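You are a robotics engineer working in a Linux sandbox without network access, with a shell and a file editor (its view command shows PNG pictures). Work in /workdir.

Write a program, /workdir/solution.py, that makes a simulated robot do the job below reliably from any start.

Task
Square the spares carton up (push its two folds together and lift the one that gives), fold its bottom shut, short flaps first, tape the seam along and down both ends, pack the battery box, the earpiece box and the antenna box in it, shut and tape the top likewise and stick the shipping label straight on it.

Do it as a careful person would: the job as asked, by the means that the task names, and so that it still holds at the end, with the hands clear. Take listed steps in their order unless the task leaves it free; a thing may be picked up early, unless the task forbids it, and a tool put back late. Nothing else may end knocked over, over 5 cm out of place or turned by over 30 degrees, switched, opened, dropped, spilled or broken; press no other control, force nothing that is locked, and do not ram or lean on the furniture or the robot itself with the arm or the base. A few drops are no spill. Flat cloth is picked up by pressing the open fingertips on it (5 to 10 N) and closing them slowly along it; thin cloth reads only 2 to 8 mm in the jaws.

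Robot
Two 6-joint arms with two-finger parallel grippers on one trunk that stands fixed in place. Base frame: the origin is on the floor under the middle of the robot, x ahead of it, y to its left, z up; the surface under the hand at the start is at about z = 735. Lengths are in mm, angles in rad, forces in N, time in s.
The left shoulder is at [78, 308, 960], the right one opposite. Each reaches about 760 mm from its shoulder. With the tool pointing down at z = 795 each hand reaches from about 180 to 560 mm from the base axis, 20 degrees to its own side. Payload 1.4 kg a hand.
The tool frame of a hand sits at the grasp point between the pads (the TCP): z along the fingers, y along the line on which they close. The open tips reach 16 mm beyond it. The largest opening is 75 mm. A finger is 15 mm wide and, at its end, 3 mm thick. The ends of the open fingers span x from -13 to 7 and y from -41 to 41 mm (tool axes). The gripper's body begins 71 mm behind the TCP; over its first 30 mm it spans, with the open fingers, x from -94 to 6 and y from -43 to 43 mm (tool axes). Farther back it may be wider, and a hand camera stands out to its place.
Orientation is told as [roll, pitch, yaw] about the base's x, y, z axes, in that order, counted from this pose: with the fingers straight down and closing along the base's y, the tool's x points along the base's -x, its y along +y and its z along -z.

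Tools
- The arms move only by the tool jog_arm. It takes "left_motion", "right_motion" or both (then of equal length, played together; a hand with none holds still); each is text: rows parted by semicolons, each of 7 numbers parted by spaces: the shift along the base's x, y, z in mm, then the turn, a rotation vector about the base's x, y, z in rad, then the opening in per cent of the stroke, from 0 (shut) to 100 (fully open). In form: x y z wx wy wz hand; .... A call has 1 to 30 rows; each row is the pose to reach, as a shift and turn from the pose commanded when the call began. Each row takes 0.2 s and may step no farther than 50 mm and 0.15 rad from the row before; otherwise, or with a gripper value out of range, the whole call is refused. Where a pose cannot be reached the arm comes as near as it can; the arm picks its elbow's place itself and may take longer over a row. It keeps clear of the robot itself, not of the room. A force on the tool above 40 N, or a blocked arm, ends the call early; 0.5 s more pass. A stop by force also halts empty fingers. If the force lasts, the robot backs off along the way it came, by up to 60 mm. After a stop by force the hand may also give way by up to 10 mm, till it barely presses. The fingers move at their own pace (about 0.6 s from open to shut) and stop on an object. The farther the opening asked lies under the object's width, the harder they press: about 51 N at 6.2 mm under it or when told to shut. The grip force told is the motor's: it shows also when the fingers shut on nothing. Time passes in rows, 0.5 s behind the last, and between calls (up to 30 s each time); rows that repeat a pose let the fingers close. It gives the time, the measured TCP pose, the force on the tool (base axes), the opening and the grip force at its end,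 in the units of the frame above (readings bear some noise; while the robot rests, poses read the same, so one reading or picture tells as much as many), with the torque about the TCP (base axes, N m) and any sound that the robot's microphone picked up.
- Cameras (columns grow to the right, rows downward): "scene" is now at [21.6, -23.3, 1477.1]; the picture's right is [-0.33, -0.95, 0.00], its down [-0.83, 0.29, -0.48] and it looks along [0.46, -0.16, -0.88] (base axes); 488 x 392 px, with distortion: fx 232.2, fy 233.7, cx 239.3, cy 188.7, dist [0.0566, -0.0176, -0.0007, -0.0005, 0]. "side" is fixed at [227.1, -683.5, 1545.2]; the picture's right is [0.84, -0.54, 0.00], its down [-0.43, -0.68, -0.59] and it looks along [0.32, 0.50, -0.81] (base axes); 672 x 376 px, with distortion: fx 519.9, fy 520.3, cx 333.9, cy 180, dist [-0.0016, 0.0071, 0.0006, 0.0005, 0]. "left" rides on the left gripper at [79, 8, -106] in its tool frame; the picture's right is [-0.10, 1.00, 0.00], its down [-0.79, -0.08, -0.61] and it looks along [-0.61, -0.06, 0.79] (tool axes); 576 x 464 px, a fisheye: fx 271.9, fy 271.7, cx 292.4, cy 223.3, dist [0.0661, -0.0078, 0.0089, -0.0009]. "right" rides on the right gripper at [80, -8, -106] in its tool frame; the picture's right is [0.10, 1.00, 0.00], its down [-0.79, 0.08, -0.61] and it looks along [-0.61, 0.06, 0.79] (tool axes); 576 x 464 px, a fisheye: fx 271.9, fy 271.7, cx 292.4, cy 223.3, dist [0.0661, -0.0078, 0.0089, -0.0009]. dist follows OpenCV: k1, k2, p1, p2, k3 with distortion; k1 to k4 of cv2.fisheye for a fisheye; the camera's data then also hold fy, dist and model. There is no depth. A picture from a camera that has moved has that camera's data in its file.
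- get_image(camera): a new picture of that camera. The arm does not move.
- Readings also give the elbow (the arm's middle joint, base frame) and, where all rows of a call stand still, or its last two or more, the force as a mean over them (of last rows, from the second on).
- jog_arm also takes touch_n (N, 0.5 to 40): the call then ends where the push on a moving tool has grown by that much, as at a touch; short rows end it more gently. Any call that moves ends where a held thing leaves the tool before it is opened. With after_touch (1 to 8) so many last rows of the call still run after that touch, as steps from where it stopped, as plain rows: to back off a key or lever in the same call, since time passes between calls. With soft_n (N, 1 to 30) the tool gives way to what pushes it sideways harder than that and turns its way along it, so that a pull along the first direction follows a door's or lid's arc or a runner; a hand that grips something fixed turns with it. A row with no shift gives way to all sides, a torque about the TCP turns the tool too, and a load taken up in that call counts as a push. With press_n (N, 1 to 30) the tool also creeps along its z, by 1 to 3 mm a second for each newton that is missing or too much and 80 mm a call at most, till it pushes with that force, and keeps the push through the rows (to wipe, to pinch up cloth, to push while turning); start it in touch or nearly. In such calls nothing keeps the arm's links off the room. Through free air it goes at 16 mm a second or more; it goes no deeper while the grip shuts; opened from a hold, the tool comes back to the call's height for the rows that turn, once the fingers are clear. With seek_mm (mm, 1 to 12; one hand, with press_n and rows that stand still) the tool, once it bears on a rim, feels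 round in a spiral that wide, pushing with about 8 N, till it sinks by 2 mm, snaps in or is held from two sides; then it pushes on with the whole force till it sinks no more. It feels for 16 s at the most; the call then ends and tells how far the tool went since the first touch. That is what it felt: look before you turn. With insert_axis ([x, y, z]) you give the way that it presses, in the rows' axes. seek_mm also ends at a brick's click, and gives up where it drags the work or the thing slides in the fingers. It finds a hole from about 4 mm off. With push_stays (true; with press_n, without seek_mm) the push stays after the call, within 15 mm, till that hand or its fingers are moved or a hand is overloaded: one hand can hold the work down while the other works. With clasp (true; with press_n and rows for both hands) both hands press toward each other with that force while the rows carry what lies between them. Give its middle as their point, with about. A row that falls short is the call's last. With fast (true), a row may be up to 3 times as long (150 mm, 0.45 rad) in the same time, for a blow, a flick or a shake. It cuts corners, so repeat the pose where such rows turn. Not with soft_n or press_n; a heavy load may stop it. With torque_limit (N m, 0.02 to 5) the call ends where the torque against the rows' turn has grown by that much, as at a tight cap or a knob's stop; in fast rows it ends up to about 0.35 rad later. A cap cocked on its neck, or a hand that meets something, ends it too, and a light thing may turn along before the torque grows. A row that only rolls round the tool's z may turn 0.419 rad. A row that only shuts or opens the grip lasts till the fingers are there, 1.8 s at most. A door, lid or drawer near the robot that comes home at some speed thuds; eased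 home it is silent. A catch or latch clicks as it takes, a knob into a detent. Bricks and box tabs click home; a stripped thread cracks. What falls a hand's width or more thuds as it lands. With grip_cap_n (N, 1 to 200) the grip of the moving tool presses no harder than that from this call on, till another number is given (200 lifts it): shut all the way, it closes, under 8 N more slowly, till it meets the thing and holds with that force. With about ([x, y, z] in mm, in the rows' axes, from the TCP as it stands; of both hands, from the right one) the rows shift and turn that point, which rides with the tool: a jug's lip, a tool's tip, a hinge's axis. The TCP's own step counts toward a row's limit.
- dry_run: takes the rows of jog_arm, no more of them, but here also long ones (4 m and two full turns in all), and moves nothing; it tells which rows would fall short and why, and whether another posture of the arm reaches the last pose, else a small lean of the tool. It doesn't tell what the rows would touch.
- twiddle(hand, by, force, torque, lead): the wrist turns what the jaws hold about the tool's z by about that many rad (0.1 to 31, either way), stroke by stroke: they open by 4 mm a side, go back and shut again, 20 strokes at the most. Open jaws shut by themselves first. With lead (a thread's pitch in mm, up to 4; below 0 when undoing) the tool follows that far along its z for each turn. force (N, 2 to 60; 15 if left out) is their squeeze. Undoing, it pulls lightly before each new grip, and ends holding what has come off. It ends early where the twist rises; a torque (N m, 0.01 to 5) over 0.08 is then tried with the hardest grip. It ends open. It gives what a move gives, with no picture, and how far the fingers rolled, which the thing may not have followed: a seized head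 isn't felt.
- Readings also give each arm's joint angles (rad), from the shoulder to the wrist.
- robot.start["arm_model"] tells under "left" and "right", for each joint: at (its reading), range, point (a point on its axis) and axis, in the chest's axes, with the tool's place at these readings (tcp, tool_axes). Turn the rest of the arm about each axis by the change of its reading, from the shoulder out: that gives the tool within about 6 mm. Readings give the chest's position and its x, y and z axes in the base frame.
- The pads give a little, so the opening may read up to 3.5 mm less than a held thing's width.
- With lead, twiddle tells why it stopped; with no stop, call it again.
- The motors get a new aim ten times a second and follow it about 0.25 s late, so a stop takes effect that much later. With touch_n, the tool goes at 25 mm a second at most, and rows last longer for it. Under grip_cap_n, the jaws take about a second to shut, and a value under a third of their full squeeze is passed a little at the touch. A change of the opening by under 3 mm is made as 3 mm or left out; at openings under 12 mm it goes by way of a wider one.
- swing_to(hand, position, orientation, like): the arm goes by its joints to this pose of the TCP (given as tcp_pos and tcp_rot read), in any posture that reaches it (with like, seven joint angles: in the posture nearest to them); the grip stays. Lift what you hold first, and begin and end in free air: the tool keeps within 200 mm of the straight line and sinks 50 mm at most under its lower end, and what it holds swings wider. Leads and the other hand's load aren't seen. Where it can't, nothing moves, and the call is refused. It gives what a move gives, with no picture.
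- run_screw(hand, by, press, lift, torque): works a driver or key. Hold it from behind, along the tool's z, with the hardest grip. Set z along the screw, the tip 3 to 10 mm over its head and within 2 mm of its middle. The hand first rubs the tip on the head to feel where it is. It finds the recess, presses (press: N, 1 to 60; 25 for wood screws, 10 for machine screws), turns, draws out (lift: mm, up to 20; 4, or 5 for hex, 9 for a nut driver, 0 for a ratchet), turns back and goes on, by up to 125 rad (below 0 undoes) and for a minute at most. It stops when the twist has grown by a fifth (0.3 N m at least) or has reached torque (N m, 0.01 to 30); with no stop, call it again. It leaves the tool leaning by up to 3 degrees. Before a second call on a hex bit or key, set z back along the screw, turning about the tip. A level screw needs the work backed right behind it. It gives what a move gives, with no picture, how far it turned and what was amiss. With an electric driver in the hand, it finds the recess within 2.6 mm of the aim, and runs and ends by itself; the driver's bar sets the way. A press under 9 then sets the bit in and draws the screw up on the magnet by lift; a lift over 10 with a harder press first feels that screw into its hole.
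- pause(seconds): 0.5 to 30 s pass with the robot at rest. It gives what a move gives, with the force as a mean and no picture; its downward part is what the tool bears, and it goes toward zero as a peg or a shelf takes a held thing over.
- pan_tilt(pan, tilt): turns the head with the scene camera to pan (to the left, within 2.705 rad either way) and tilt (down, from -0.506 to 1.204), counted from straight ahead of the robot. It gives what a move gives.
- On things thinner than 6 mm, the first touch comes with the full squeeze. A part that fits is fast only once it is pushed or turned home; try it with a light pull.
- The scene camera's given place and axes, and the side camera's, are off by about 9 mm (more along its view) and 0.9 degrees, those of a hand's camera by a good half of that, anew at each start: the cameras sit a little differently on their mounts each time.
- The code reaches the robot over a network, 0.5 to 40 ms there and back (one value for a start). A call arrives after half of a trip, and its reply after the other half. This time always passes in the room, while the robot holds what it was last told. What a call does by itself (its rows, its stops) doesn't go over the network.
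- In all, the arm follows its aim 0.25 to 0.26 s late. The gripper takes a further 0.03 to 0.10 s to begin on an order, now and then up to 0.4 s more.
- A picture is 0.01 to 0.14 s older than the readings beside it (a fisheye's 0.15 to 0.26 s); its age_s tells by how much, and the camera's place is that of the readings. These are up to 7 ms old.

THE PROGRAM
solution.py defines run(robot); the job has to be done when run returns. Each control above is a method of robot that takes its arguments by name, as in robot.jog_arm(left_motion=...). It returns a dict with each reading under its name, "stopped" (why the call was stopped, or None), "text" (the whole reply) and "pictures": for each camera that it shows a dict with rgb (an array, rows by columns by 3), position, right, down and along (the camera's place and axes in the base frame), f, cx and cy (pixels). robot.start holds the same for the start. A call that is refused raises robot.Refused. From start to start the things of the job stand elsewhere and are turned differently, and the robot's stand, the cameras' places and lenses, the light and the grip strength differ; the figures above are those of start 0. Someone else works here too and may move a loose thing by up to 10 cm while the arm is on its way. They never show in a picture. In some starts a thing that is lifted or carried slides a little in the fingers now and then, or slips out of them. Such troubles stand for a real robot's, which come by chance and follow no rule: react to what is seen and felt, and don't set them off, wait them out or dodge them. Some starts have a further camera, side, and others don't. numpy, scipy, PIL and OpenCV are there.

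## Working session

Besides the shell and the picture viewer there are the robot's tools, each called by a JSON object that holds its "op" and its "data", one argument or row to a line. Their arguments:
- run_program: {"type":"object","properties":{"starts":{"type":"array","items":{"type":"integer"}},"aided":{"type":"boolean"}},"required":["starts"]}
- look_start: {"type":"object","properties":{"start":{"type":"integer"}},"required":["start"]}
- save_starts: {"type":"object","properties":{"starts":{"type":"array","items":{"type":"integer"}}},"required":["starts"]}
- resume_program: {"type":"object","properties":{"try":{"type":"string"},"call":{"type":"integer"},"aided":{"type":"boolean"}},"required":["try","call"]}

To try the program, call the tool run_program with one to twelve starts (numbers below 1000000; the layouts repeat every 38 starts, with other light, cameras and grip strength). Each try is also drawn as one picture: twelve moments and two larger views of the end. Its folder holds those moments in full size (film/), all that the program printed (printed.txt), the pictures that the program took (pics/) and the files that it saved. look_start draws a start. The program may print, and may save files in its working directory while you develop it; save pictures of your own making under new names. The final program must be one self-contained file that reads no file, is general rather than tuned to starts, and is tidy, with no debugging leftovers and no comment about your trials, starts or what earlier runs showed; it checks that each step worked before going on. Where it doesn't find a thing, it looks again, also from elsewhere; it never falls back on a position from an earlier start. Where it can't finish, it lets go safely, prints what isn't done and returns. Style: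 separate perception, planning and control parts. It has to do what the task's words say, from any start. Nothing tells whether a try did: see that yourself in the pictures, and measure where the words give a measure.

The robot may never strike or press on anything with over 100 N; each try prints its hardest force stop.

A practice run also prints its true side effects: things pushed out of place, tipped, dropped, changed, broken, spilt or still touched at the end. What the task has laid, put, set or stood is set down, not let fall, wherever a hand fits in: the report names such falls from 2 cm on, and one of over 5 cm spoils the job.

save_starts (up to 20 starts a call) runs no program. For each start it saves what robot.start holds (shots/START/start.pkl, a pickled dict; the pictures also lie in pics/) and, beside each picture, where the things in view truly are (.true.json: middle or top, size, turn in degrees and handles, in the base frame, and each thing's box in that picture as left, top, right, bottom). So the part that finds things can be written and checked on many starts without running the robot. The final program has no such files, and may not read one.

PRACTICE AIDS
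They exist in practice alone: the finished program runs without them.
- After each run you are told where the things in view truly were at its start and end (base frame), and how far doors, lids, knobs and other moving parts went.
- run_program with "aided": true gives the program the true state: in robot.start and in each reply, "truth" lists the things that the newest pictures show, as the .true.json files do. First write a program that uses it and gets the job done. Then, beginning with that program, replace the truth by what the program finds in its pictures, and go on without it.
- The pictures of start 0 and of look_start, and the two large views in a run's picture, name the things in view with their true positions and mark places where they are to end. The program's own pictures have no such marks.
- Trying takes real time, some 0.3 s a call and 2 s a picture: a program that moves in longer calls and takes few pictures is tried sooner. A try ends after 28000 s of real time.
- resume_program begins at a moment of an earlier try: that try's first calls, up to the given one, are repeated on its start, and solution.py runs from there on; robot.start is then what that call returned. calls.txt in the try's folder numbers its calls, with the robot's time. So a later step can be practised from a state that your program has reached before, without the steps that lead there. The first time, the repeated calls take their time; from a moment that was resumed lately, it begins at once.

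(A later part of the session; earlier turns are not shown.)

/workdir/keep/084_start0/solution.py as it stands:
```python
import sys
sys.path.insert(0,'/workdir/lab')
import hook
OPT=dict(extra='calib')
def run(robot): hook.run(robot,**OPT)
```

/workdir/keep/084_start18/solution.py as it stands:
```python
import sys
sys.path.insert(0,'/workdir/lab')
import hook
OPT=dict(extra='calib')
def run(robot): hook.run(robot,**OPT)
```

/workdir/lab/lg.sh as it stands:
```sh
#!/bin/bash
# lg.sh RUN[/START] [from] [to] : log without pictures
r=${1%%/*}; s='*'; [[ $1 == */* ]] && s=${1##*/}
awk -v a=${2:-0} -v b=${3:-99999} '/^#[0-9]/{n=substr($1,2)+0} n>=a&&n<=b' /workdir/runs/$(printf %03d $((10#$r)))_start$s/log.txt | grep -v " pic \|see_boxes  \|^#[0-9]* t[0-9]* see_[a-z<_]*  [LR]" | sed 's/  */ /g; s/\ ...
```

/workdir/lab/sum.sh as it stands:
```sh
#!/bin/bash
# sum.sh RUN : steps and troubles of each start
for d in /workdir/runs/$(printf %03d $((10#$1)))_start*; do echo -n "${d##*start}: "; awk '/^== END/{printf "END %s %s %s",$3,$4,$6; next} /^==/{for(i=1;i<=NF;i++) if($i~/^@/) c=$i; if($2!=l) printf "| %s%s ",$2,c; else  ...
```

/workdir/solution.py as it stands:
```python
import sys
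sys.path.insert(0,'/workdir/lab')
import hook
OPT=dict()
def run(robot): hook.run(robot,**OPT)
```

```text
truly, at the end (base frame, mm): spares carton middle [549.0, -89.0, 787.0], turned -40.0 degrees; battery box middle [461.0, -206.0, 755.0], turned -41.0 degrees; spares carton inside top [492.0, -155.0, 743.0], turned -40.0 degrees; earpiece box middle [540.0, -118.0, 757.0], turned 140.0 degrees; antenna box middle [493.0, -152.0, 755.0], turned 140.0 degrees; shipping label middle [525.0, -120.0, 840.0], turned -131.0 degrees; spares carton back wall middle [436.0, -221.0, 787.0], turned to 90.1 degrees (shut 90.0, open 0.0); spares carton back top flap middle [464.0, -189.0, 838.0], turned to 90.2 degrees (shut 90.0, open 0.0)
truly, parts that move: spares carton left bottom flap turns from 90 (shut) to 0 (open) degrees: 0 at the start, 0 to 143.5 on the way, 89.7 at the end; spares carton front bottom flap turns from 90 (shut) to 0 (open) degrees: 0 at the start, -0.4 to 90.3 on the way, 90 at the end; spares carton left wall turns from 90 (shut) to 0 (open) degrees: 2 at the start, 2 to 134.4 on the way, 89.9 at the end; spares carton back bottom flap turns from 90 (shut) to 0 (open) degrees: 0 at the start, -10.1 to 90.3 on the way, 90 at the end; spares carton right bottom flap turns from 90 (shut) to 0 (open) degrees: -0 at the start, -0 to 145.6 on the way, 89.7 at the end; spares carton back wall turns from 90 (shut) to 0 (open) degrees: 178 at the start, 45.6 to 178 on the way, 90.1 at the end; spares carton left top flap turns from 90 (shut) to 0 (open) degrees: 0 at the start, 0 to 144.9 on the way, 90 at the end; spares carton front top flap turns from 90 (shut) to 0 (open) degrees: 0 at the start, -1.3 to 90.3 on the way, 90.3 at the end

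start 5067: the program ran to its end; ended at 1282 s after 665 calls; force stops 0; side effects: none; picture: runs/140_start5067/film.png
truly, at the start (base frame, mm): battery box middle [403.0, 66.0, 749.0], turned 146.0 degrees; spares carton inside top [446.0, -216.0, 823.0], turned -110.0 degrees; earpiece box middle [523.0, 9.0, 751.0], turned -160.0 degrees; antenna box middle [650.0, 102.0, 748.0], turned -4.0 degrees; shipping label middle [654.0, -9.0, 810.0], turned -105.0 degrees; spares carton left bottom flap middle [415.0, -168.0, 744.0], turned to 0.0 degrees (shut 90.0, open 0.0); spares carton front bottom flap middle [400.0, -199.0, 737.0], turned to 0.0 degrees (shut 90.0, open 0.0); spares carton back bottom flap middle [341.0, -359.0, 747.0], turned to 0.0 degrees (shut 90.0, open 0.0); spares carton left wall middle [500.0, -199.0, 744.0], turned to 2.0 degrees (shut 90.0, open 0.0); spares carton right bottom flap middle [332.0, -393.0, 740.0], turned to -0.0 degrees (shut 90.0, open 0.0); spares carton back wall middle [429.0, -391.0, 747.0], turned to 178.0 degrees (shut 90.0, open 0.0); spares carton right wall middle [416.0, -424.0, 740.0], turned to 2.0 degrees (shut 90.0, open 0.0); spares carton left top flap middle [584.0, -230.0, 744.0], turned to 0.0 degrees (shut 90.0, open 0.0); spares carton front top flap middle [576.0, -264.0, 737.0], turned to 0.0 degrees (shut 90.0, open 0.0); label feeder middle [679.0, -16.0, 772.0], turned -105.0 degrees; spares carton back top flap middle [517.0, -424.0, 747.0], turned to 0.0 degrees (shut 90.0, open 0.0)
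truly, at the end (base frame, mm): spares carton middle [539.0, -120.0, 787.0], turned -43.0 degrees; battery box middle [449.0, -234.0, 755.0], turned 137.0 degrees; spares carton inside top [479.0, -183.0, 743.0], turned -43.0 degrees; earpiece box middle [533.0, -151.0, 757.0], turned 137.0 degrees; antenna box middle [495.0, -198.0, 755.0], turned -44.0 degrees; shipping label middle [515.0, -155.0, 840.0], turned -135.0 degrees; spares carton back wall middle [422.0, -248.0, 787.0], turned to 91.3 degrees (shut 90.0, open 0.0); spares carton back top flap middle [452.0, -217.0, 838.0], turned to 90.2 degrees (shut 90.0, open 0.0); red tape gun middle [592.0, -551.0, 764.0], turned 10.0 degrees; spares carton right top flap middle [537.0, -239.0, 834.0], turned to 89.9 degrees (shut 90.0, open 0.0); spares carton right wall middle [569.0, -268.0, 787.0], turned to 88.7 degrees (shut 90.0, open 0.0); spares carton back bottom flap middle [452.0, -217.0, 737.0], turned to 90.0 degrees (shut 90.0, open 0.0)
truly, parts that move: spares carton left bottom flap turns from 90 (shut) to 0 (open) degrees: 0 at the start, -1.5 to 146.1 on the way, 89.7 at the end; spares carton front bottom flap turns from 90 (shut) to 0 (open) degrees: 0 at the start, -0.2 to 90.3 on the way, 90 at the end; spares carton back bottom flap turns from 90 (shut) to 0 (open) degrees: 0 at the start, -10.2 to 90.3 on the way, 90 at the end; spares carton left wall turns from 90 (shut) to 0 (open) degrees: 2 at the start, 2 to 133.8 on the way, 88.7 at the end; spares carton right bottom flap turns from 90 (shut) to 0 (open) degrees: -0 at the start, -0 to 145.2 on the way, 89.7 at the end; spares carton back wall turns from 90 (shut) to 0 (open) degrees: 178 at the start, 46.2 to 178 on the way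, 91.3 at the end; spares carton right wall turns from 90 (shut) to 0 (open) degrees: 2 at the start, 2 to 133.8 on the way, 88.7 at the end; spares carton left top flap turns from 90 (shut) to 0 (open) degrees: 0 at the start, 0 to 145.2 on the way, 90 at the end
#476 Trouble: the antenna box is not between the fingers.

start 5072: the program ran to its end; ended at 1445 s after 770 calls; force stops 0; side effects: none; picture: runs/140_start5072/film.png
truly, at the start (base frame, mm): spares carton middle [515.0, -261.0, 737.0], turned -92.0 degrees; battery box middle [454.0, -61.0, 749.0], turned -18.0 degrees; spares carton inside top [471.0, -259.0, 823.0], turned -92.0 degrees; earpiece box middle [604.0, -65.0, 751.0], turned -56.0 degrees; antenna box middle [442.0, 84.0, 748.0], turned 110.0 degrees; shipping label middle [718.0, 52.0, 810.0], turned -73.0 degrees; spares carton left bottom flap middle [426.0, -223.0, 744.0], turned to 0.0 degrees (shut 90.0, open 0.0); spares carton front bottom flap middle [421.0, -258.0, 737.0], turned to 0.0 degrees (shut 90.0, open 0.0); spares carton back bottom flap middle [417.0, -428.0, 747.0], turned to 0.0 degrees (shut 90.0, open 0.0); spares carton left wall middle [516.0, -226.0, 744.0], turned to 2.0 degrees (shut 90.0, open 0.0); spares carton right bottom flap middle [419.0, -463.0, 740.0], turned to -0.0 degrees (shut 90.0, open 0.0); spares carton back wall middle [510.0, -430.0, 747.0], turned to 178.0 degrees (shut 90.0, open 0.0); spares carton right wall middle [509.0, -466.0, 740.0], turned to 2.0 degrees (shut 90.0, open 0.0); spares carton left top flap middle [606.0, -228.0, 744.0], turned to 0.0 degrees (shut 90.0, open 0.0); spares carton front top flap middle [609.0, -263.0, 737.0],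 turned to 0.0 degrees (shut 90.0, open 0.0); spares carton back top flap middle [604.0, -433.0, 747.0], turned to 0.0 degrees (shut 90.0, open 0.0)
truly, at the end (base frame, mm): spares carton middle [543.0, -122.0, 787.0], turned -41.0 degrees; battery box middle [453.0, -235.0, 755.0], turned -43.0 degrees; spares carton inside top [486.0, -187.0, 743.0], turned -41.0 degrees; earpiece box middle [524.0, -147.0, 756.0], turned -34.0 degrees; antenna box middle [486.0, -185.0, 755.0], turned 141.0 degrees; shipping label middle [519.0, -156.0, 840.0], turned -133.0 degrees; spares carton back wall middle [427.0, -251.0, 787.0], turned to 89.7 degrees (shut 90.0, open 0.0); spares carton back top flap middle [456.0, -219.0, 838.0], turned to 90.3 degrees (shut 90.0, open 0.0); red tape gun middle [618.0, -617.0, 764.0], turned 12.0 degrees; spares carton right top flap middle [544.0, -238.0, 833.0], turned to 91.4 degrees (shut 90.0, open 0.0); spares carton right wall middle [576.0, -267.0, 787.0], turned to 90.3 degrees (shut 90.0, open 0.0); spares carton back bottom flap middle [456.0, -219.0, 737.0], turned to 90.0 degrees (shut 90.0, open 0.0)
truly, parts that move: spares carton left bottom flap turns from 90 (shut) to 0 (open) degrees: 0 at the start, -1.6 to 141 on the way, 89.7 at the end; spares carton front bottom flap turns from 90 (shut) to 0 (open) degrees: 0 at the start, -0.3 to 90.3 on the way, 90 at the end; spares carton back bottom flap turns from 90 (shut) to 0 (open) degrees: 0 at the start, -9.4 to 90.3 on the way, 90 at the end; spares carton left wall turns from 90 (shut) to 0 (open) degrees: 2 at the start, 2 to 135 on the way, 90.3 at the end; spares carton right bottom flap turns from 90 (shut) to 0 (open) degrees: -0 at the start, -0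 to 148.2 on the way, 89.7 at the end; spares carton back wall turns from 90 (shut) to 0 (open) degrees: 178 at the start, 45 to 178 on the way, 89.7 at the end; spares carton right wall turns from 90 (shut) to 0 (open) degrees: 2 at the start, 2 to 135 on the way, 90.3 at the end; spares carton left top flap turns from 90 (shut) to 0 (open) degrees: 0 at the start, 0 to 144.3 on the way, 90.6 at the end
```

```bash
cd /workdir && export OMP_NUM_THREADS=1 PYTHONPATH=$PYTHONPATH:lab:tmp && ls && ls keep && python3 lab/build.py && bash lab/sum.sh 140 2>&1 | head -80
```

```text
dev
keep
lab
pics
runs
shots
solution.py
src
start0
tmp
v
084_start0
084_start18
solution_117.py
solution_128.py
solution_136.py
solution_137.py
src_hist
3103 lines; 0 long
unused globals: []
5038: @0 | 1@74 @83 | 2@85 @95 @106 @121 @155 | 3@158 @165 | 4@167 @176 @184 @194 @202 @212 @222 | 5@224 @284 | 6@289 @302 @331 | 7@335 @356 @392 @412 | 8@412 @423 @433 @441 @451 @461 | 9@463 @519 | 10@524 @539 | 11@550 @560 END @562 t1094 real1112
5039: @0 | 1@74 @83 | 2@85 @95 @113 @128 @162 | 3@165 @172 | 4@174 @184 @194 @202 @212 @222 | 5@224 @283 | 6@288 @301 @330 | 7@334 @355 @391 @411 | 8@411 @422 @432 @440 @448 @458 @468 | 9@470 @524 | 10@529 @544 | 11@555 @565 END @567 t1102 real1146
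5040: @0 | 1@74 @83 | 2@85 @95 @113 @128 @162 | 3@165 @172 | 4@174 @183 @193 @201 @211 @221 | 5@223 @279 | 6@284 @297 @326 | 7@330 @351 @387 @407 | 8@407 @417 @427 @435 @445 @455 | 9@457 @511 | 10@516 @531 | 11@542 @552 END @554 t1037 real1079
5041: @0 | 1@76 @86 | 2@88 @100 @112 @127 @161 | 3@164 @171 | 4@173 @183 @193 @201 @209 @219 @229 | 5@231 @286 | 6@291 @304 @333 | 7@337 @358 @394 @414 | 8@414 @424 @434 @442 @450 @460 @470 | 9@472 @483 @540 | 10@545 @560 | 11@571 @581 END @583 t1133 real1164
5042: @0 | 1@74 @83 | 2@85 @95 @106 @117 @132 @166 @189 | 3@192 @199 | 4@201 @210 @220 @228 @236 @246 @256 | 5@258 @315 | 6@320 @333 @362 | 7@366 [the battery box is not between the fingers.] @399 @442 @495 [the antenna box is not between the fingers.] @509 @533 | 8@533 @543 @553 @561 @569 @579 @589 | 9@591 @646 | 10@651 @667 | 11@680 @690 END @692 t1343 real1319
5043: @0 | 1@74 @83 | 2@85 @95 @106 @121 @155 @178 | 3@181 @188 | 4@190 @200 @210 @218 @226 @236 @246 | 5@248 @303 | 6@308 @321 @350 | 7@354 @375 @411 @431 | 8@431 @442 @450 @460 @468 @476 @486 @496 | 9@498 @557 | 10@562 @577 | 11@588 @598 END @600 t1235 real1259
5044: @0 | 1@74 @83 | 2@85 @95 @110 @126 @160 | 3@163 @170 | 4@172 @181 @191 @199 @207 @217 @227 | 5@229 @287 | 6@292 @305 @334 | 7@338 @359 @395 @415 | 8@415 @425 @433 @443 @451 @461 @471 | 9@473 @529 | 10@534 @549 | 11@560 @570 END @572 t1129 real1170
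5045: @0 | 1@74 @83 | 2@85 @95 @106 @139 | 3@142 @149 | 4@151 @160 @168 @178 @186 @196 @206 | 5@208 @262 | 6@267 @280 @309 | 7@313 @334 [the earpiece box is not between the fingers.] @346 @381 @401 | 8@401 @411 @421 @429 @439 @449 | 9@451 @507 | 10@512 @527 | 11@538 @548 END @550 t1072 real1107
5046: @0 | 1@74 @83 | 2@85 @95 @110 @144 | 3@147 @154 | 4@156 @166 @174 @184 @192 @202 @212 | 5@214 @268 | 6@273 @286 @315 | 7@319 @357 @384 @425 @445 | 8@445 @455 @463 @473 @481 @491 @501 | 9@503 @558 | 10@563 @578 | 11@589 @599 END @601 t1138 real1159
5047: @0 | 1@74 @83 | 2@85 @95 @106 @117 @150 | 3@153 @160 | 4@162 @172 @183 @191 @199 @209 @219 | 5@221 @274 @335 | 6@340 @353 @382 | 7@386 @396 @418 @454 @474 | 8@474 @484 @492 @502 @510 @520 @530 | 9@532 @587 | 10@592 @607 | 11@618 @628 END @630 t1242 real1284
5067: @0 | 1@74 @83 | 2@85 @95 @106 @117 @132 @148 @164 @198 | 3@201 @208 | 4@210 @219 @227 @237 @245 @255 @265 | 5@267 @327 | 6@332 @345 @374 | 7@378 @416 @469 [the antenna box is not between the fingers.] @480 @499 | 8@499 @509 @517 @527 @535 @543 @553 @563 | 9@565 @621 | 10@626 @641 | 11@652 @662 END @664 t1279 real1279
5072: @0 | 1@74 @82 @92 | 2@94 @104 @115 @126 @137 @152 @186 | 3@189 @196 | 4@198 @207 @215 @223 @233 @241 @249 @259 @269 | 5@271 @282 @337 | 6@342 @355 @384 | 7@388 @446 @488 @558 @594 | 8@594 @605 @613 @623 @631 @639 @649 @659 | 9@661 @716 | 10@721 @736 | 11@747 @757 @767 END @769 t1442 real1377
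```

```bash
cd /workdir && export OMP_NUM_THREADS=1 PYTHONPATH=$PYTHONPATH:lab:tmp && W=170 bash lab/lg.sh 140/5042 385 400 | head -50; echo ------; W=170 bash lab/lg.sh 140/5045 335 346 | head -40
```

```text
 SEE antenna box 577 164 156.6 | true 571 163 157.0
#388 t750 grip_box L[361 135 832] F[2 0 0] w74.7 | 434 -100 -62.0 U sk-0.9 LRFB 1 ? 1 1
#390 t752 grip_box L[349 118 760] F[0 0 2] w74.7 
#391 t756 grip_box L[348 117 759] F[0 0 0] w51.9 
#392 t759 take_box L[360 133 829] F[-2 0 -1] w30.9 STOP stopped in row 5 (left hand): the held thing left the tool; the commanded pose is now the measured one {'stopped i
#393 t760 take_box L[361 134 830] F[3 -2 -1] w18.9 
!! Trouble: the battery box is not between the fingers.
#394 t760 let_go L[361 135 830] F[-1 0 -1] w9.9 
#395 t762 free L[360 134 830] F[0 0 0] w44.7 
#396 t763 free L[371 156 877] F[-3 0 -1] w44.7 
#397 t765 free L[373 162 949] F[-2 1 -3] w44.7 
#398 t768 free L[327 380 1003] F[2 0 1] w44.7 | 434 -99 -62.0 U sk-0.9 LRFB 1 0 1 ?
#399 t769 free swing_to L[328 380 1003] F[0 0 -1] w44.7 
== 7 pack the boxes @399 t769 cpu55 real723
#400 t770 see_carton swing_to R[299 -538 999] F[3 -4 2] 
 MEM 197 197 see_carton 401
------
 SEE carton 432 -93 -62.6 U sk-0.2 LRFB 0 1 1 -0 | true 429 -94 -63.0 U sk-0.7 LRFB 1 -0 1 ?
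 SEE earpiece box 597 145 23.2 | true 594 143 24.0
 SEE antenna box 407 253 76.4 | true 405 250 76.0
#339 t633 grip_box L[569 132 830] F[-9 5 1] w74.8 | 429 -94 -63.0 U sk-0.7 LRFB 1 ? 1 -0
#341 t636 grip_box L[590 137 759] F[-7 3 2] w74.8 | 429 -94 -63.0 U sk-0.7 LRFB 1 ? ? -0
#342 t642 grip_box L[591 138 758] F[-1 0 1] 
!! Trouble: the earpiece box is not between the fingers.
#343 t642 let_go L[591 137 758] F[1 0 1] 
#344 t644 free L[569 129 802] F[1 0 -1] | 429 -95 -63.0 U sk-0.7 LRFB 1 ? ? -0
#345 t645 free L[561 126 873] F[0 0 -2] | 429 -94 -63.0 U sk-0.7 LRFB 1 ? 1 -0
#346 t648 free L[329 371 1003] F[3 1 2] | 429 -94 -63.0 U sk-0.7 LRFB 1 -0 1 ?
== 7 pack the boxes @346 t648 cpu49 real622
```

```bash
cd /workdir && export OMP_NUM_THREADS=1 PYTHONPATH=$PYTHONPATH:lab:tmp && W=170 bash lab/lg.sh 140/5045 346 362 | grep -E "SEE|Trouble|==" | head -20; echo ------; W=170 bash lab/lg.sh 140/5042 495 520 | grep -E "SEE|Trouble|==|STOP" | head -20; echo -----;  W=170 bash lab/lg.sh 140/5067 469 490 | grep -E "SEE|Trouble|==|STOP" | head -20; python3 lab/tapes.py 140 | head -40
```

```text
== 7 pack the boxes @346 t648 cpu49 real622
 SEE carton 432 -93 -62.6 U sk-0.2 LRFB 1 1 1 -0 | true 429 -94 -63.0 U sk-0.7 LRFB 1 -0 1 ?
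 SEE earpiece box 532 134 205.7 | true 530 131 26.0
 SEE antenna box 408 253 76.4 | true 405 250 76.0
------
== 7 pack the boxes @495 t920 cpu61 real853
 SEE carton 437 -94 -61.0 U sk0.1 LRFB 1 0 1 1 | true 433 -93 -61.0 U sk-0.9 LRFB 1 0 1 ?
 SEE antenna box 576 164 156.5 | true 571 163 157.0
#503 t936 take_box L[574 160 831] F[-7 1 0] STOP stopped in row 5 (left hand): the held thing left the tool; the commanded pose is now the measured one {'stopped in row 5
!! Trouble: the antenna box is not between the fingers.
== 7 pack the boxes @509 t943 cpu62 real869
 SEE carton 437 -94 -60.8 U sk0.2 LRFB 2 0 1 1 | true 433 -93 -61.0 U sk-0.9 LRFB 1 0 1 ?
 SEE carton 437 -94 -61.0 U sk0.2 LRFB 2 0 1 1 | true 433 -93 -61.0 U sk-0.9 LRFB 1 0 1 ?
 SEE antenna box 580 165 150.4 | true 575 164 150.0
-----
== 7 pack the boxes @469 t830 cpu71 real801
 SEE carton 424 -104 -62.4 U sk0.9 LRFB 1 1 2 1 | true 421 -103 -63.0 U sk-2.2 LRFB 1 0 1 ?
 SEE antenna box 637 127 -2.9 | true 637 127 -5.0
!! Trouble: the antenna box is not between the fingers.
== 7 pack the boxes @480 t852 cpu72 real813
 SEE carton 424 -104 -62.7 U sk1.0 LRFB 2 1 2 2 | true 421 -103 -63.0 U sk-2.2 LRFB 1 0 1 ?
 SEE antenna box 684 172 -3.8 | true 683 173 -5.0
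140/5038 #239 B climb 21mm 8° -13/-52 -13/-51 -12/-50 -11/-35 -6/-24 | top -33..2 | down 1mm 0° -6/-23 -5/-35 -3/-55 -3/-56  snap41 
140/5038 #479 U climb 3mm 0° 0/-37 1/-28 0/-10 -1/-6 | top -27..1 | down 3mm 0° -10/-21 -6/-38 -4/-43 -2/-45  snap38 
140/5039 #239 B climb 19mm 7° -4/-51 -8/-34 -16/-29 -13/-26 -11/-8 | top -25..1 | down 0mm 0° -10/-25 -5/-36 -3/-53 -2/-57  snap41 
140/5039 #485 U climb 2mm 0° -5/-43 -5/-29 -5/-12 -5/-8 | top -22..1 | down 2mm 0° -8/-26 -3/-38 -1/-43 0/-44  snap38 
140/5040 #239 B climb 0mm 0° 0/-52 0/-33 -3/-14 1/-4 | top -16..5 | down 0mm 0° -7/-28 -4/-42 0/-57 2/-60  snap38 
140/5040 #472 U climb 1mm 0° -4/-34 -4/-27 -3/-10 -3/-4 | top -24..2 | down 1mm 0° -10/-28 -4/-40 -2/-45 0/-47  snap41 snap35 
140/5041 #246 B climb 0mm 0° -3/-49 -8/-30 -6/-24 -3/-3 | top -21..3 | down 1mm 0° -9/-22 -7/-36 -5/-56 -4/-59  snap41 
140/5041 #500 U climb 1mm 0° -2/-38 -2/-29 -4/-10 -4/-5 | top -33..0 | down 1mm 0° -12/-24 -7/-38 -6/-44 -5/-44  snap38 
140/5042 #274 B climb 10mm 2° -8/-54 -5/-54 -6/-36 -5/-14 -5/-7 | top -25..4 | down 2mm 1° -7/-24 -2/-35 1/-53 1/-55  snap41 
140/5042 #607 U climb 1mm 0° -3/-38 -3/-31 -2/-16 -2/-9 | top -13..1 | down 1mm 0° -1/-20 -1/-35 0/-41 0/-40  snap41 
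140/5043 #263 B climb 0mm 0° 0/-53 -3/-34 -2/-13 -1/-6 | top -21..1 | down 5mm 2° -5/-28 -2/-38 -3/-54 -1/-57  snap41 
140/5043 #514 U climb 0mm 0° -1/-37 0/-29 -1/-13 -1/-7 | top -21..6 | down 0mm 0° -3/-27 -1/-39 0/-43 3/-46  snap41 
140/5044 #245 B climb 4mm 2° -8/-48 -9/-34 -7/-27 -6/-9 -5/-4 | top -35..2 | down 1mm 0° -15/-23 -12/-33 -9/-51 -8/-55  snap38 
140/5044 #489 U climb 3mm 0° -3/-38 -2/-29 -4/-12 -2/-7 | top -30..0 | down 3mm 0° -16/-21 -12/-37 -10/-42 -8/-45  snap38 
140/5045 #223 B climb 1mm 0° -2/-53 -2/-37 0/-12 1/-8 | top -19..1 | down 1mm 1° -6/-19 -5/-34 -3/-52 -2/-55  snap41 
140/5045 #467 U climb 1mm 0° -1/-38 -1/-33 -2/-14 -2/-9 | top -17..2 | down 1mm 0° -7/-21 -4/-36 -4/-42 -3/-43  snap38 
140/5046 #229 B climb 1mm 1° -6/-55 -6/-37 -5/-15 -3/-6 | top -26..-1 | down 1mm 0° -11/-24 -8/-35 -6/-55 -6/-56  snap41 
140/5046 #519 U climb 0mm 0° -5/-39 -7/-29 -5/-13 -5/-7 | top -21..-3 | down 1mm 0° -10/-24 -7/-36 -6/-41 -5/-42  snap41 
140/5047 #236 B climb 0mm 0° 1/-58 3/-42 5/-18 5/-16 | top -13..2 | down 1mm 1° -3/-23 -2/-36 -1/-54 2/-56  snap26 snap41 
140/5047 #295 B climb 0mm 0° -4/-50 1/-33 1/-11 2/-5 | top -19..4 | down 5mm 1° 0/-23 2/-38 4/-52 6/-57  snap38 
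140/5047 #548 U climb 1mm 0° 1/-39 1/-32 1/-13 0/-8 | top -9..4 | down 1mm 0° -2/-22 1/-36 1/-42 1/-42  snap41 
140/5067 #282 B climb 25mm 9° -15/-51 -16/-50 -10/-51 -10/-37 -7/-27 | top -32..3 | down 4mm 0° -7/-24 -6/-39 -2/-56 0/-58  snap41 
140/5067 #581 U climb 2mm -1° 0/-39 -1/-27 -4/-13 -3/-8 | top -21..0 | down 2mm 1° -8/-25 -2/-40 -2/-43 0/-45  snap38 
140/5072 #298 B climb 1mm 0° -5/-49 -4/-33 -5/-11 -2/-3 | top -23..-1 | down 2mm 0° -10/-26 -7/-38 -6/-56 -7/-58  snap38 
140/5072 #677 U climb 0mm 0° -2/-39 -6/-33 -6/-16 -3/-8 | top -29..-2 | down 0mm 0° -13/-25 -9/-38 -7/-45 -7/-43  snap41 
```

```bash
cd /workdir && export OMP_NUM_THREADS=1 PYTHONPATH=$PYTHONPATH:lab:tmp && python3 lab/build.py final && cp solution.py keep/solution_141.py && wc solution.py && python3 -c "import ast;ast.parse(open('solution.py').read())" && grep -n -i -E "truth|open\(|pickle|debug|trial|earlier run|start [0-9]" solution.py | head; python3 -c "
for s in range(6000,6045): print(s, s%38, end=' | ')"
```

```text
3103 lines; 0 long
unused globals: []
  3102  18995 156099 solution.py
6000 34 | 6001 35 | 6002 36 | 6003 37 | 6004 0 | 6005 1 | 6006 2 | 6007 3 | 6008 4 | 6009 5 | 6010 6 | 6011 7 | 6012 8 | 6013 9 | 6014 10 | 6015 11 | 6016 12 | 6017 13 | 6018 14 | 6019 15 | 6020 16 | 6021 17 | 6022 18 | 6023 19 | 6024 20 | 6025 21 | 6026 22 | 6027 23 | 6028 24 | 6029 25 | 6030 26 | 6031 27 | 6032 28 | 6033 29 | 6034 30 | 6035 31 | 6036 32 | 6037 33 | 6038 34 | 6039 35 | 6040 36 | 6041 37 | 6042 0 | 6043 1 | 6044 2 | 
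```

{"op": "run_program", "data": {
  "starts": [6000,6001,6002,6003,6004,6005,6006,6007,6008,6017,6019,6022]
}}

```text
start 6000: the program ran to its end; ended at 1095 s after 574 calls; force stops 0; side effects: none; picture: runs/141_start6000/film.png
truly, at the start (base frame, mm): spares carton middle [447.0, -221.0, 737.0], turned -91.0 degrees; battery box middle [378.0, 4.0, 749.0], turned 106.0 degrees; spares carton inside top [402.0, -220.0, 823.0], turned -91.0 degrees; earpiece box middle [489.0, 42.0, 751.0], turned 53.0 degrees; antenna box middle [380.0, 157.0, 748.0], turned 142.0 degrees; shipping label middle [611.0, 47.0, 810.0], turned -66.0 degrees; spares carton left bottom flap middle [358.0, -183.0, 744.0], turned to 0.0 degrees (shut 90.0, open 0.0); spares carton front bottom flap middle [353.0, -218.0, 737.0], turned to 0.0 degrees (shut 90.0, open 0.0); spares carton left wall middle [448.0, -186.0, 744.0], turned to 2.0 degrees (shut 90.0, open 0.0); spares carton back bottom flap middle [349.0, -388.0, 747.0], turned to 0.0 degrees (shut 90.0, open 0.0); spares carton left top flap middle [538.0, -188.0, 744.0], turned to 0.0 degrees (shut 90.0, open 0.0); spares carton front top flap middle [541.0, -223.0, 737.0], turned to 0.0 degrees (shut 90.0, open 0.0); spares carton right bottom flap middle [352.0, -423.0, 740.0], turned to -0.0 degrees (shut 90.0, open 0.0); spares carton back wall middle [443.0, -391.0, 747.0], turned to 178.0 degrees (shut 90.0, open 0.0); spares carton back top flap middle [536.0, -393.0, 747.0], turned to 0.0 degrees (shut 90.0, open 0.0)
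truly, at the end (base frame, mm): spares carton middle [540.0, -160.0, 787.0], turned -44.0 degrees; battery box middle [447.0, -271.0, 755.0], turned 134.0 degrees; spares carton inside top [479.0, -222.0, 743.0], turned -44.0 degrees; earpiece box middle [533.0, -192.0, 757.0], turned 138.0 degrees; antenna box middle [476.0, -221.0, 755.0], turned 138.0 degrees; shipping label middle [520.0, -185.0, 840.0], turned -138.0 degrees; red tape gun middle [521.0, -600.0, 764.0], turned 16.0 degrees; spares carton back wall middle [420.0, -285.0, 787.0], turned to 90.6 degrees (shut 90.0, open 0.0); spares carton back top flap middle [450.0, -254.0, 838.0], turned to 90.2 degrees (shut 90.0, open 0.0); spares carton right top flap middle [536.0, -277.0, 834.0], turned to 90.0 degrees (shut 90.0, open 0.0); spares carton right wall middle [567.0, -307.0, 787.0], turned to 89.4 degrees (shut 90.0, open 0.0); spares carton back bottom flap middle [450.0, -254.0, 737.0], turned to 90.0 degrees (shut 90.0, open 0.0); spares carton left top flap middle [424.0, -167.0, 834.0], turned to 90.0 degrees (shut 90.0, open 0.0); spares carton right bottom flap middle [536.0, -277.0, 740.0], turned to 89.7 degrees (shut 90.0, open 0.0); spares carton front top flap middle [510.0, -190.0, 838.0], turned to 90.3 degrees (shut 90.0, open 0.0)
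truly, parts that move: spares carton left bottom flap turns from 90 (shut) to 0 (open) degrees: 0 at the start, 0 to 145.8 on the way, 89.7 at the end; spares carton front bottom flap turns from 90 (shut) to 0 (open) degrees: 0 at the start, -0.7 to 90.3 on the way, 90 at the end; spares carton left wall turns from 90 (shut) to 0 (open) degrees: 2 at the start, 2 to 135 on the way, 89.4 at the end; spares carton back bottom flap turns from 90 (shut) to 0 (open) degrees: 0 at the start, -10.7 to 90.3 on the way, 90 at the end; spares carton left top flap turns from 90 (shut) to 0 (open) degrees: 0 at the start, 0 to 143.6 on the way, 90 at the end; spares carton front top flap turns from 90 (shut) to 0 (open) degrees: 0 at the start, -2 to 90.3 on the way, 90.3 at the end; spares carton right bottom flap turns from 90 (shut) to 0 (open) degrees: -0 at the start, -0 to 148.2 on the way, 89.7 at the end; spares carton back wall turns from 90 (shut) to 0 (open) degrees: 178 at the start, 45 to 178 on the way, 90.6 at the end

start 6001: the program ran to its end; ended at 1087 s after 543 calls; force stops 0; side effects: none; picture: runs/141_start6001/film.png
truly, at the start (base frame, mm): spares carton middle [360.0, -89.0, 737.0], turned -82.0 degrees; battery box middle [339.0, 114.0, 749.0], turned 107.0 degrees; spares carton inside top [316.0, -95.0, 823.0], turned -82.0 degrees; earpiece box middle [393.0, 228.0, 751.0], turned 94.0 degrees; antenna box middle [500.0, 185.0, 748.0], turned 65.0 degrees; shipping label middle [641.0, 161.0, 810.0], turned -106.0 degrees; spares carton left bottom flap middle [266.0, -67.0, 744.0], turned to 0.0 degrees (shut 90.0, open 0.0); spares carton front bottom flap middle [267.0, -102.0, 737.0], turned to 0.0 degrees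 (shut 90.0, open 0.0); spares carton left wall middle [355.0, -54.0, 744.0], turned to 2.0 degrees (shut 90.0, open 0.0); spares carton back bottom flap middle [291.0, -270.0, 747.0], turned to 0.0 degrees (shut 90.0, open 0.0); spares carton back wall middle [384.0, -257.0, 747.0], turned to 178.0 degrees (shut 90.0, open 0.0); spares carton left top flap middle [444.0, -42.0, 744.0], turned to 0.0 degrees (shut 90.0, open 0.0); spares carton right bottom flap middle [300.0, -304.0, 740.0], turned to -0.0 degrees (shut 90.0, open 0.0); spares carton front top flap middle [453.0, -76.0, 737.0], turned to 0.0 degrees (shut 90.0, open 0.0); spares carton right wall middle [389.0, -292.0, 740.0], turned to 2.0 degrees (shut 90.0, open 0.0); spares carton back top flap middle [477.0, -244.0, 747.0], turned to 0.0 degrees (shut 90.0, open 0.0)
truly, at the end (base frame, mm): spares carton middle [537.0, -82.0, 787.0], turned -42.0 degrees; battery box middle [447.0, -198.0, 755.0], turned 138.0 degrees; spares carton inside top [479.0, -147.0, 743.0], turned -42.0 degrees; earpiece box middle [530.0, -112.0, 757.0], turned 138.0 degrees; antenna box middle [482.0, -154.0, 755.0], turned -40.0 degrees; shipping label middle [509.0, -113.0, 840.0], turned -132.0 degrees; red tape gun middle [439.0, -507.0, 764.0], turned 12.0 degrees; spares carton back wall middle [421.0, -211.0, 787.0], turned to 90.0 degrees (shut 90.0, open 0.0); spares carton back top flap middle [449.0, -179.0, 838.0], turned to 90.2 degrees (shut 90.0, open 0.0); spares carton right top flap middle [537.0, -199.0, 834.0], turned to 90.0 degrees (shut 90.0, open 0.0)
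truly, parts that move: spares carton left bottom flap turns from 90 (shut) to 0 (open) degrees: 0 at the start, -0.9 to 145.6 on the way, 89.7 at the end; spares carton front bottom flap turns from 90 (shut) to 0 (open) degrees: 0 at the start, -0.5 to 90.3 on the way, 90 at the end; spares carton left wall turns from 90 (shut) to 0 (open) degrees: 2 at the start, 2 to 135 on the way, 90 at the end; spares carton back bottom flap turns from 90 (shut) to 0 (open) degrees: 0 at the start, -11.1 to 90.3 on the way, 90 at the end; spares carton back wall turns from 90 (shut) to 0 (open) degrees: 178 at the start, 45 to 178 on the way, 90 at the end; spares carton left top flap turns from 90 (shut) to 0 (open) degrees: 0 at the start, 0 to 145.8 on the way, 90 at the end; spares carton right bottom flap turns from 90 (shut) to 0 (open) degrees: -0 at the start, -0 to 147 on the way, 89.7 at the end; spares carton front top flap turns from 90 (shut) to 0 (open) degrees: 0 at the start, -1.8 to 90.3 on the way, 90.3 at the end

start 6002: the program ran to its end; ended at 1125 s after 575 calls; force stops 0; side effects: none; picture: runs/141_start6002/film.png
truly, at the start (base frame, mm): spares carton middle [421.0, -185.0, 737.0], turned -78.0 degrees; battery box middle [314.0, 139.0, 749.0], turned -75.0 degrees; spares carton inside top [378.0, -194.0, 823.0], turned -78.0 degrees; earpiece box middle [420.0, 17.0, 751.0], turned -120.0 degrees; antenna box middle [461.0, 172.0, 748.0], turned 36.0 degrees; shipping label middle [598.0, 159.0, 810.0], turned -95.0 degrees; spares carton left bottom flap middle [326.0, -170.0, 744.0], turned to 0.0 degrees (shut 90.0, open 0.0); spares carton front bottom flap middle [330.0, -205.0, 737.0], turned to 0.0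 degrees (shut 90.0, open 0.0); spares carton left wall middle [414.0, -151.0, 744.0], turned to 2.0 degrees (shut 90.0, open 0.0); spares carton back bottom flap middle [365.0, -371.0, 747.0], turned to 0.0 degrees (shut 90.0, open 0.0); spares carton back wall middle [457.0, -351.0, 747.0], turned to 178.0 degrees (shut 90.0, open 0.0); spares carton left top flap middle [502.0, -132.0, 744.0], turned to 0.0 degrees (shut 90.0, open 0.0); spares carton front top flap middle [513.0, -165.0, 737.0], turned to 0.0 degrees (shut 90.0, open 0.0); spares carton back top flap middle [549.0, -332.0, 747.0], turned to 0.0 degrees (shut 90.0, open 0.0); red tape gun middle [485.0, -537.0, 764.0], turned -2.0 degrees; leaflet middle [716.0, -157.0, 868.0], turned -84.0 degrees
truly, at the end (base frame, mm): spares carton middle [507.0, -142.0, 787.0], turned -48.0 degrees; battery box middle [406.0, -248.0, 755.0], turned -48.0 degrees; spares carton inside top [443.0, -201.0, 743.0], turned -48.0 degrees; earpiece box middle [499.0, -174.0, 757.0], turned -48.0 degrees; antenna box middle [445.0, -202.0, 755.0], turned -46.0 degrees; shipping label middle [481.0, -166.0, 840.0], turned -138.0 degrees; red tape gun middle [486.0, -539.0, 764.0], turned 0.0 degrees; spares carton back wall middle [379.0, -259.0, 787.0], turned to 90.2 degrees (shut 90.0, open 0.0); spares carton back top flap middle [411.0, -230.0, 838.0], turned to 90.2 degrees (shut 90.0, open 0.0); spares carton right top flap middle [496.0, -259.0, 834.0], turned to 90.6 degrees (shut 90.0, open 0.0); spares carton right wall middle [525.0, -291.0, 787.0], turned to 89.8 degrees (shut 90.0, open 0.0); spares carton back bottom flap middle [411.0, -230.0, 737.0], turned to 90.0 degrees (shut 90.0, open 0.0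); label feeder middle [624.0, 157.0, 772.0], turned -95.0 degrees; spares carton right bottom flap middle [496.0, -259.0, 740.0], turned to 89.7 degrees (shut 90.0, open 0.0); spares carton front top flap middle [475.0, -171.0, 838.0], turned to 90.3 degrees (shut 90.0, open 0.0); spares carton left top flap middle [390.0, -143.0, 834.0], turned to 90.0 degrees (shut 90.0, open 0.0)
truly, parts that move: spares carton left bottom flap turns from 90 (shut) to 0 (open) degrees: 0 at the start, -1.5 to 142.8 on the way, 89.7 at the end; spares carton front bottom flap turns from 90 (shut) to 0 (open) degrees: 0 at the start, -0.8 to 90.3 on the way, 90 at the end; spares carton left wall turns from 90 (shut) to 0 (open) degrees: 2 at the start, 2 to 135 on the way, 89.8 at the end; spares carton back bottom flap turns from 90 (shut) to 0 (open) degrees: 0 at the start, -10.4 to 90.3 on the way, 90 at the end; spares carton back wall turns from 90 (shut) to 0 (open) degrees: 178 at the start, 45 to 178 on the way, 90.2 at the end; spares carton left top flap turns from 90 (shut) to 0 (open) degrees: 0 at the start, 0 to 143.4 on the way, 90 at the end; spares carton front top flap turns from 90 (shut) to 0 (open) degrees: 0 at the start, -2.2 to 90.3 on the way, 90.3 at the end; spares carton back top flap turns from 90 (shut) to 0 (open) degrees: 0 at the start, -3.7 to 90.3 on the way, 90.2 at the end
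Trouble: the antenna box is not between the fingers.

start 6003: the program ran to its end; ended at 1070 s after 549 calls; force stops 0; side effects: none; picture: runs/141_start6003/film.png
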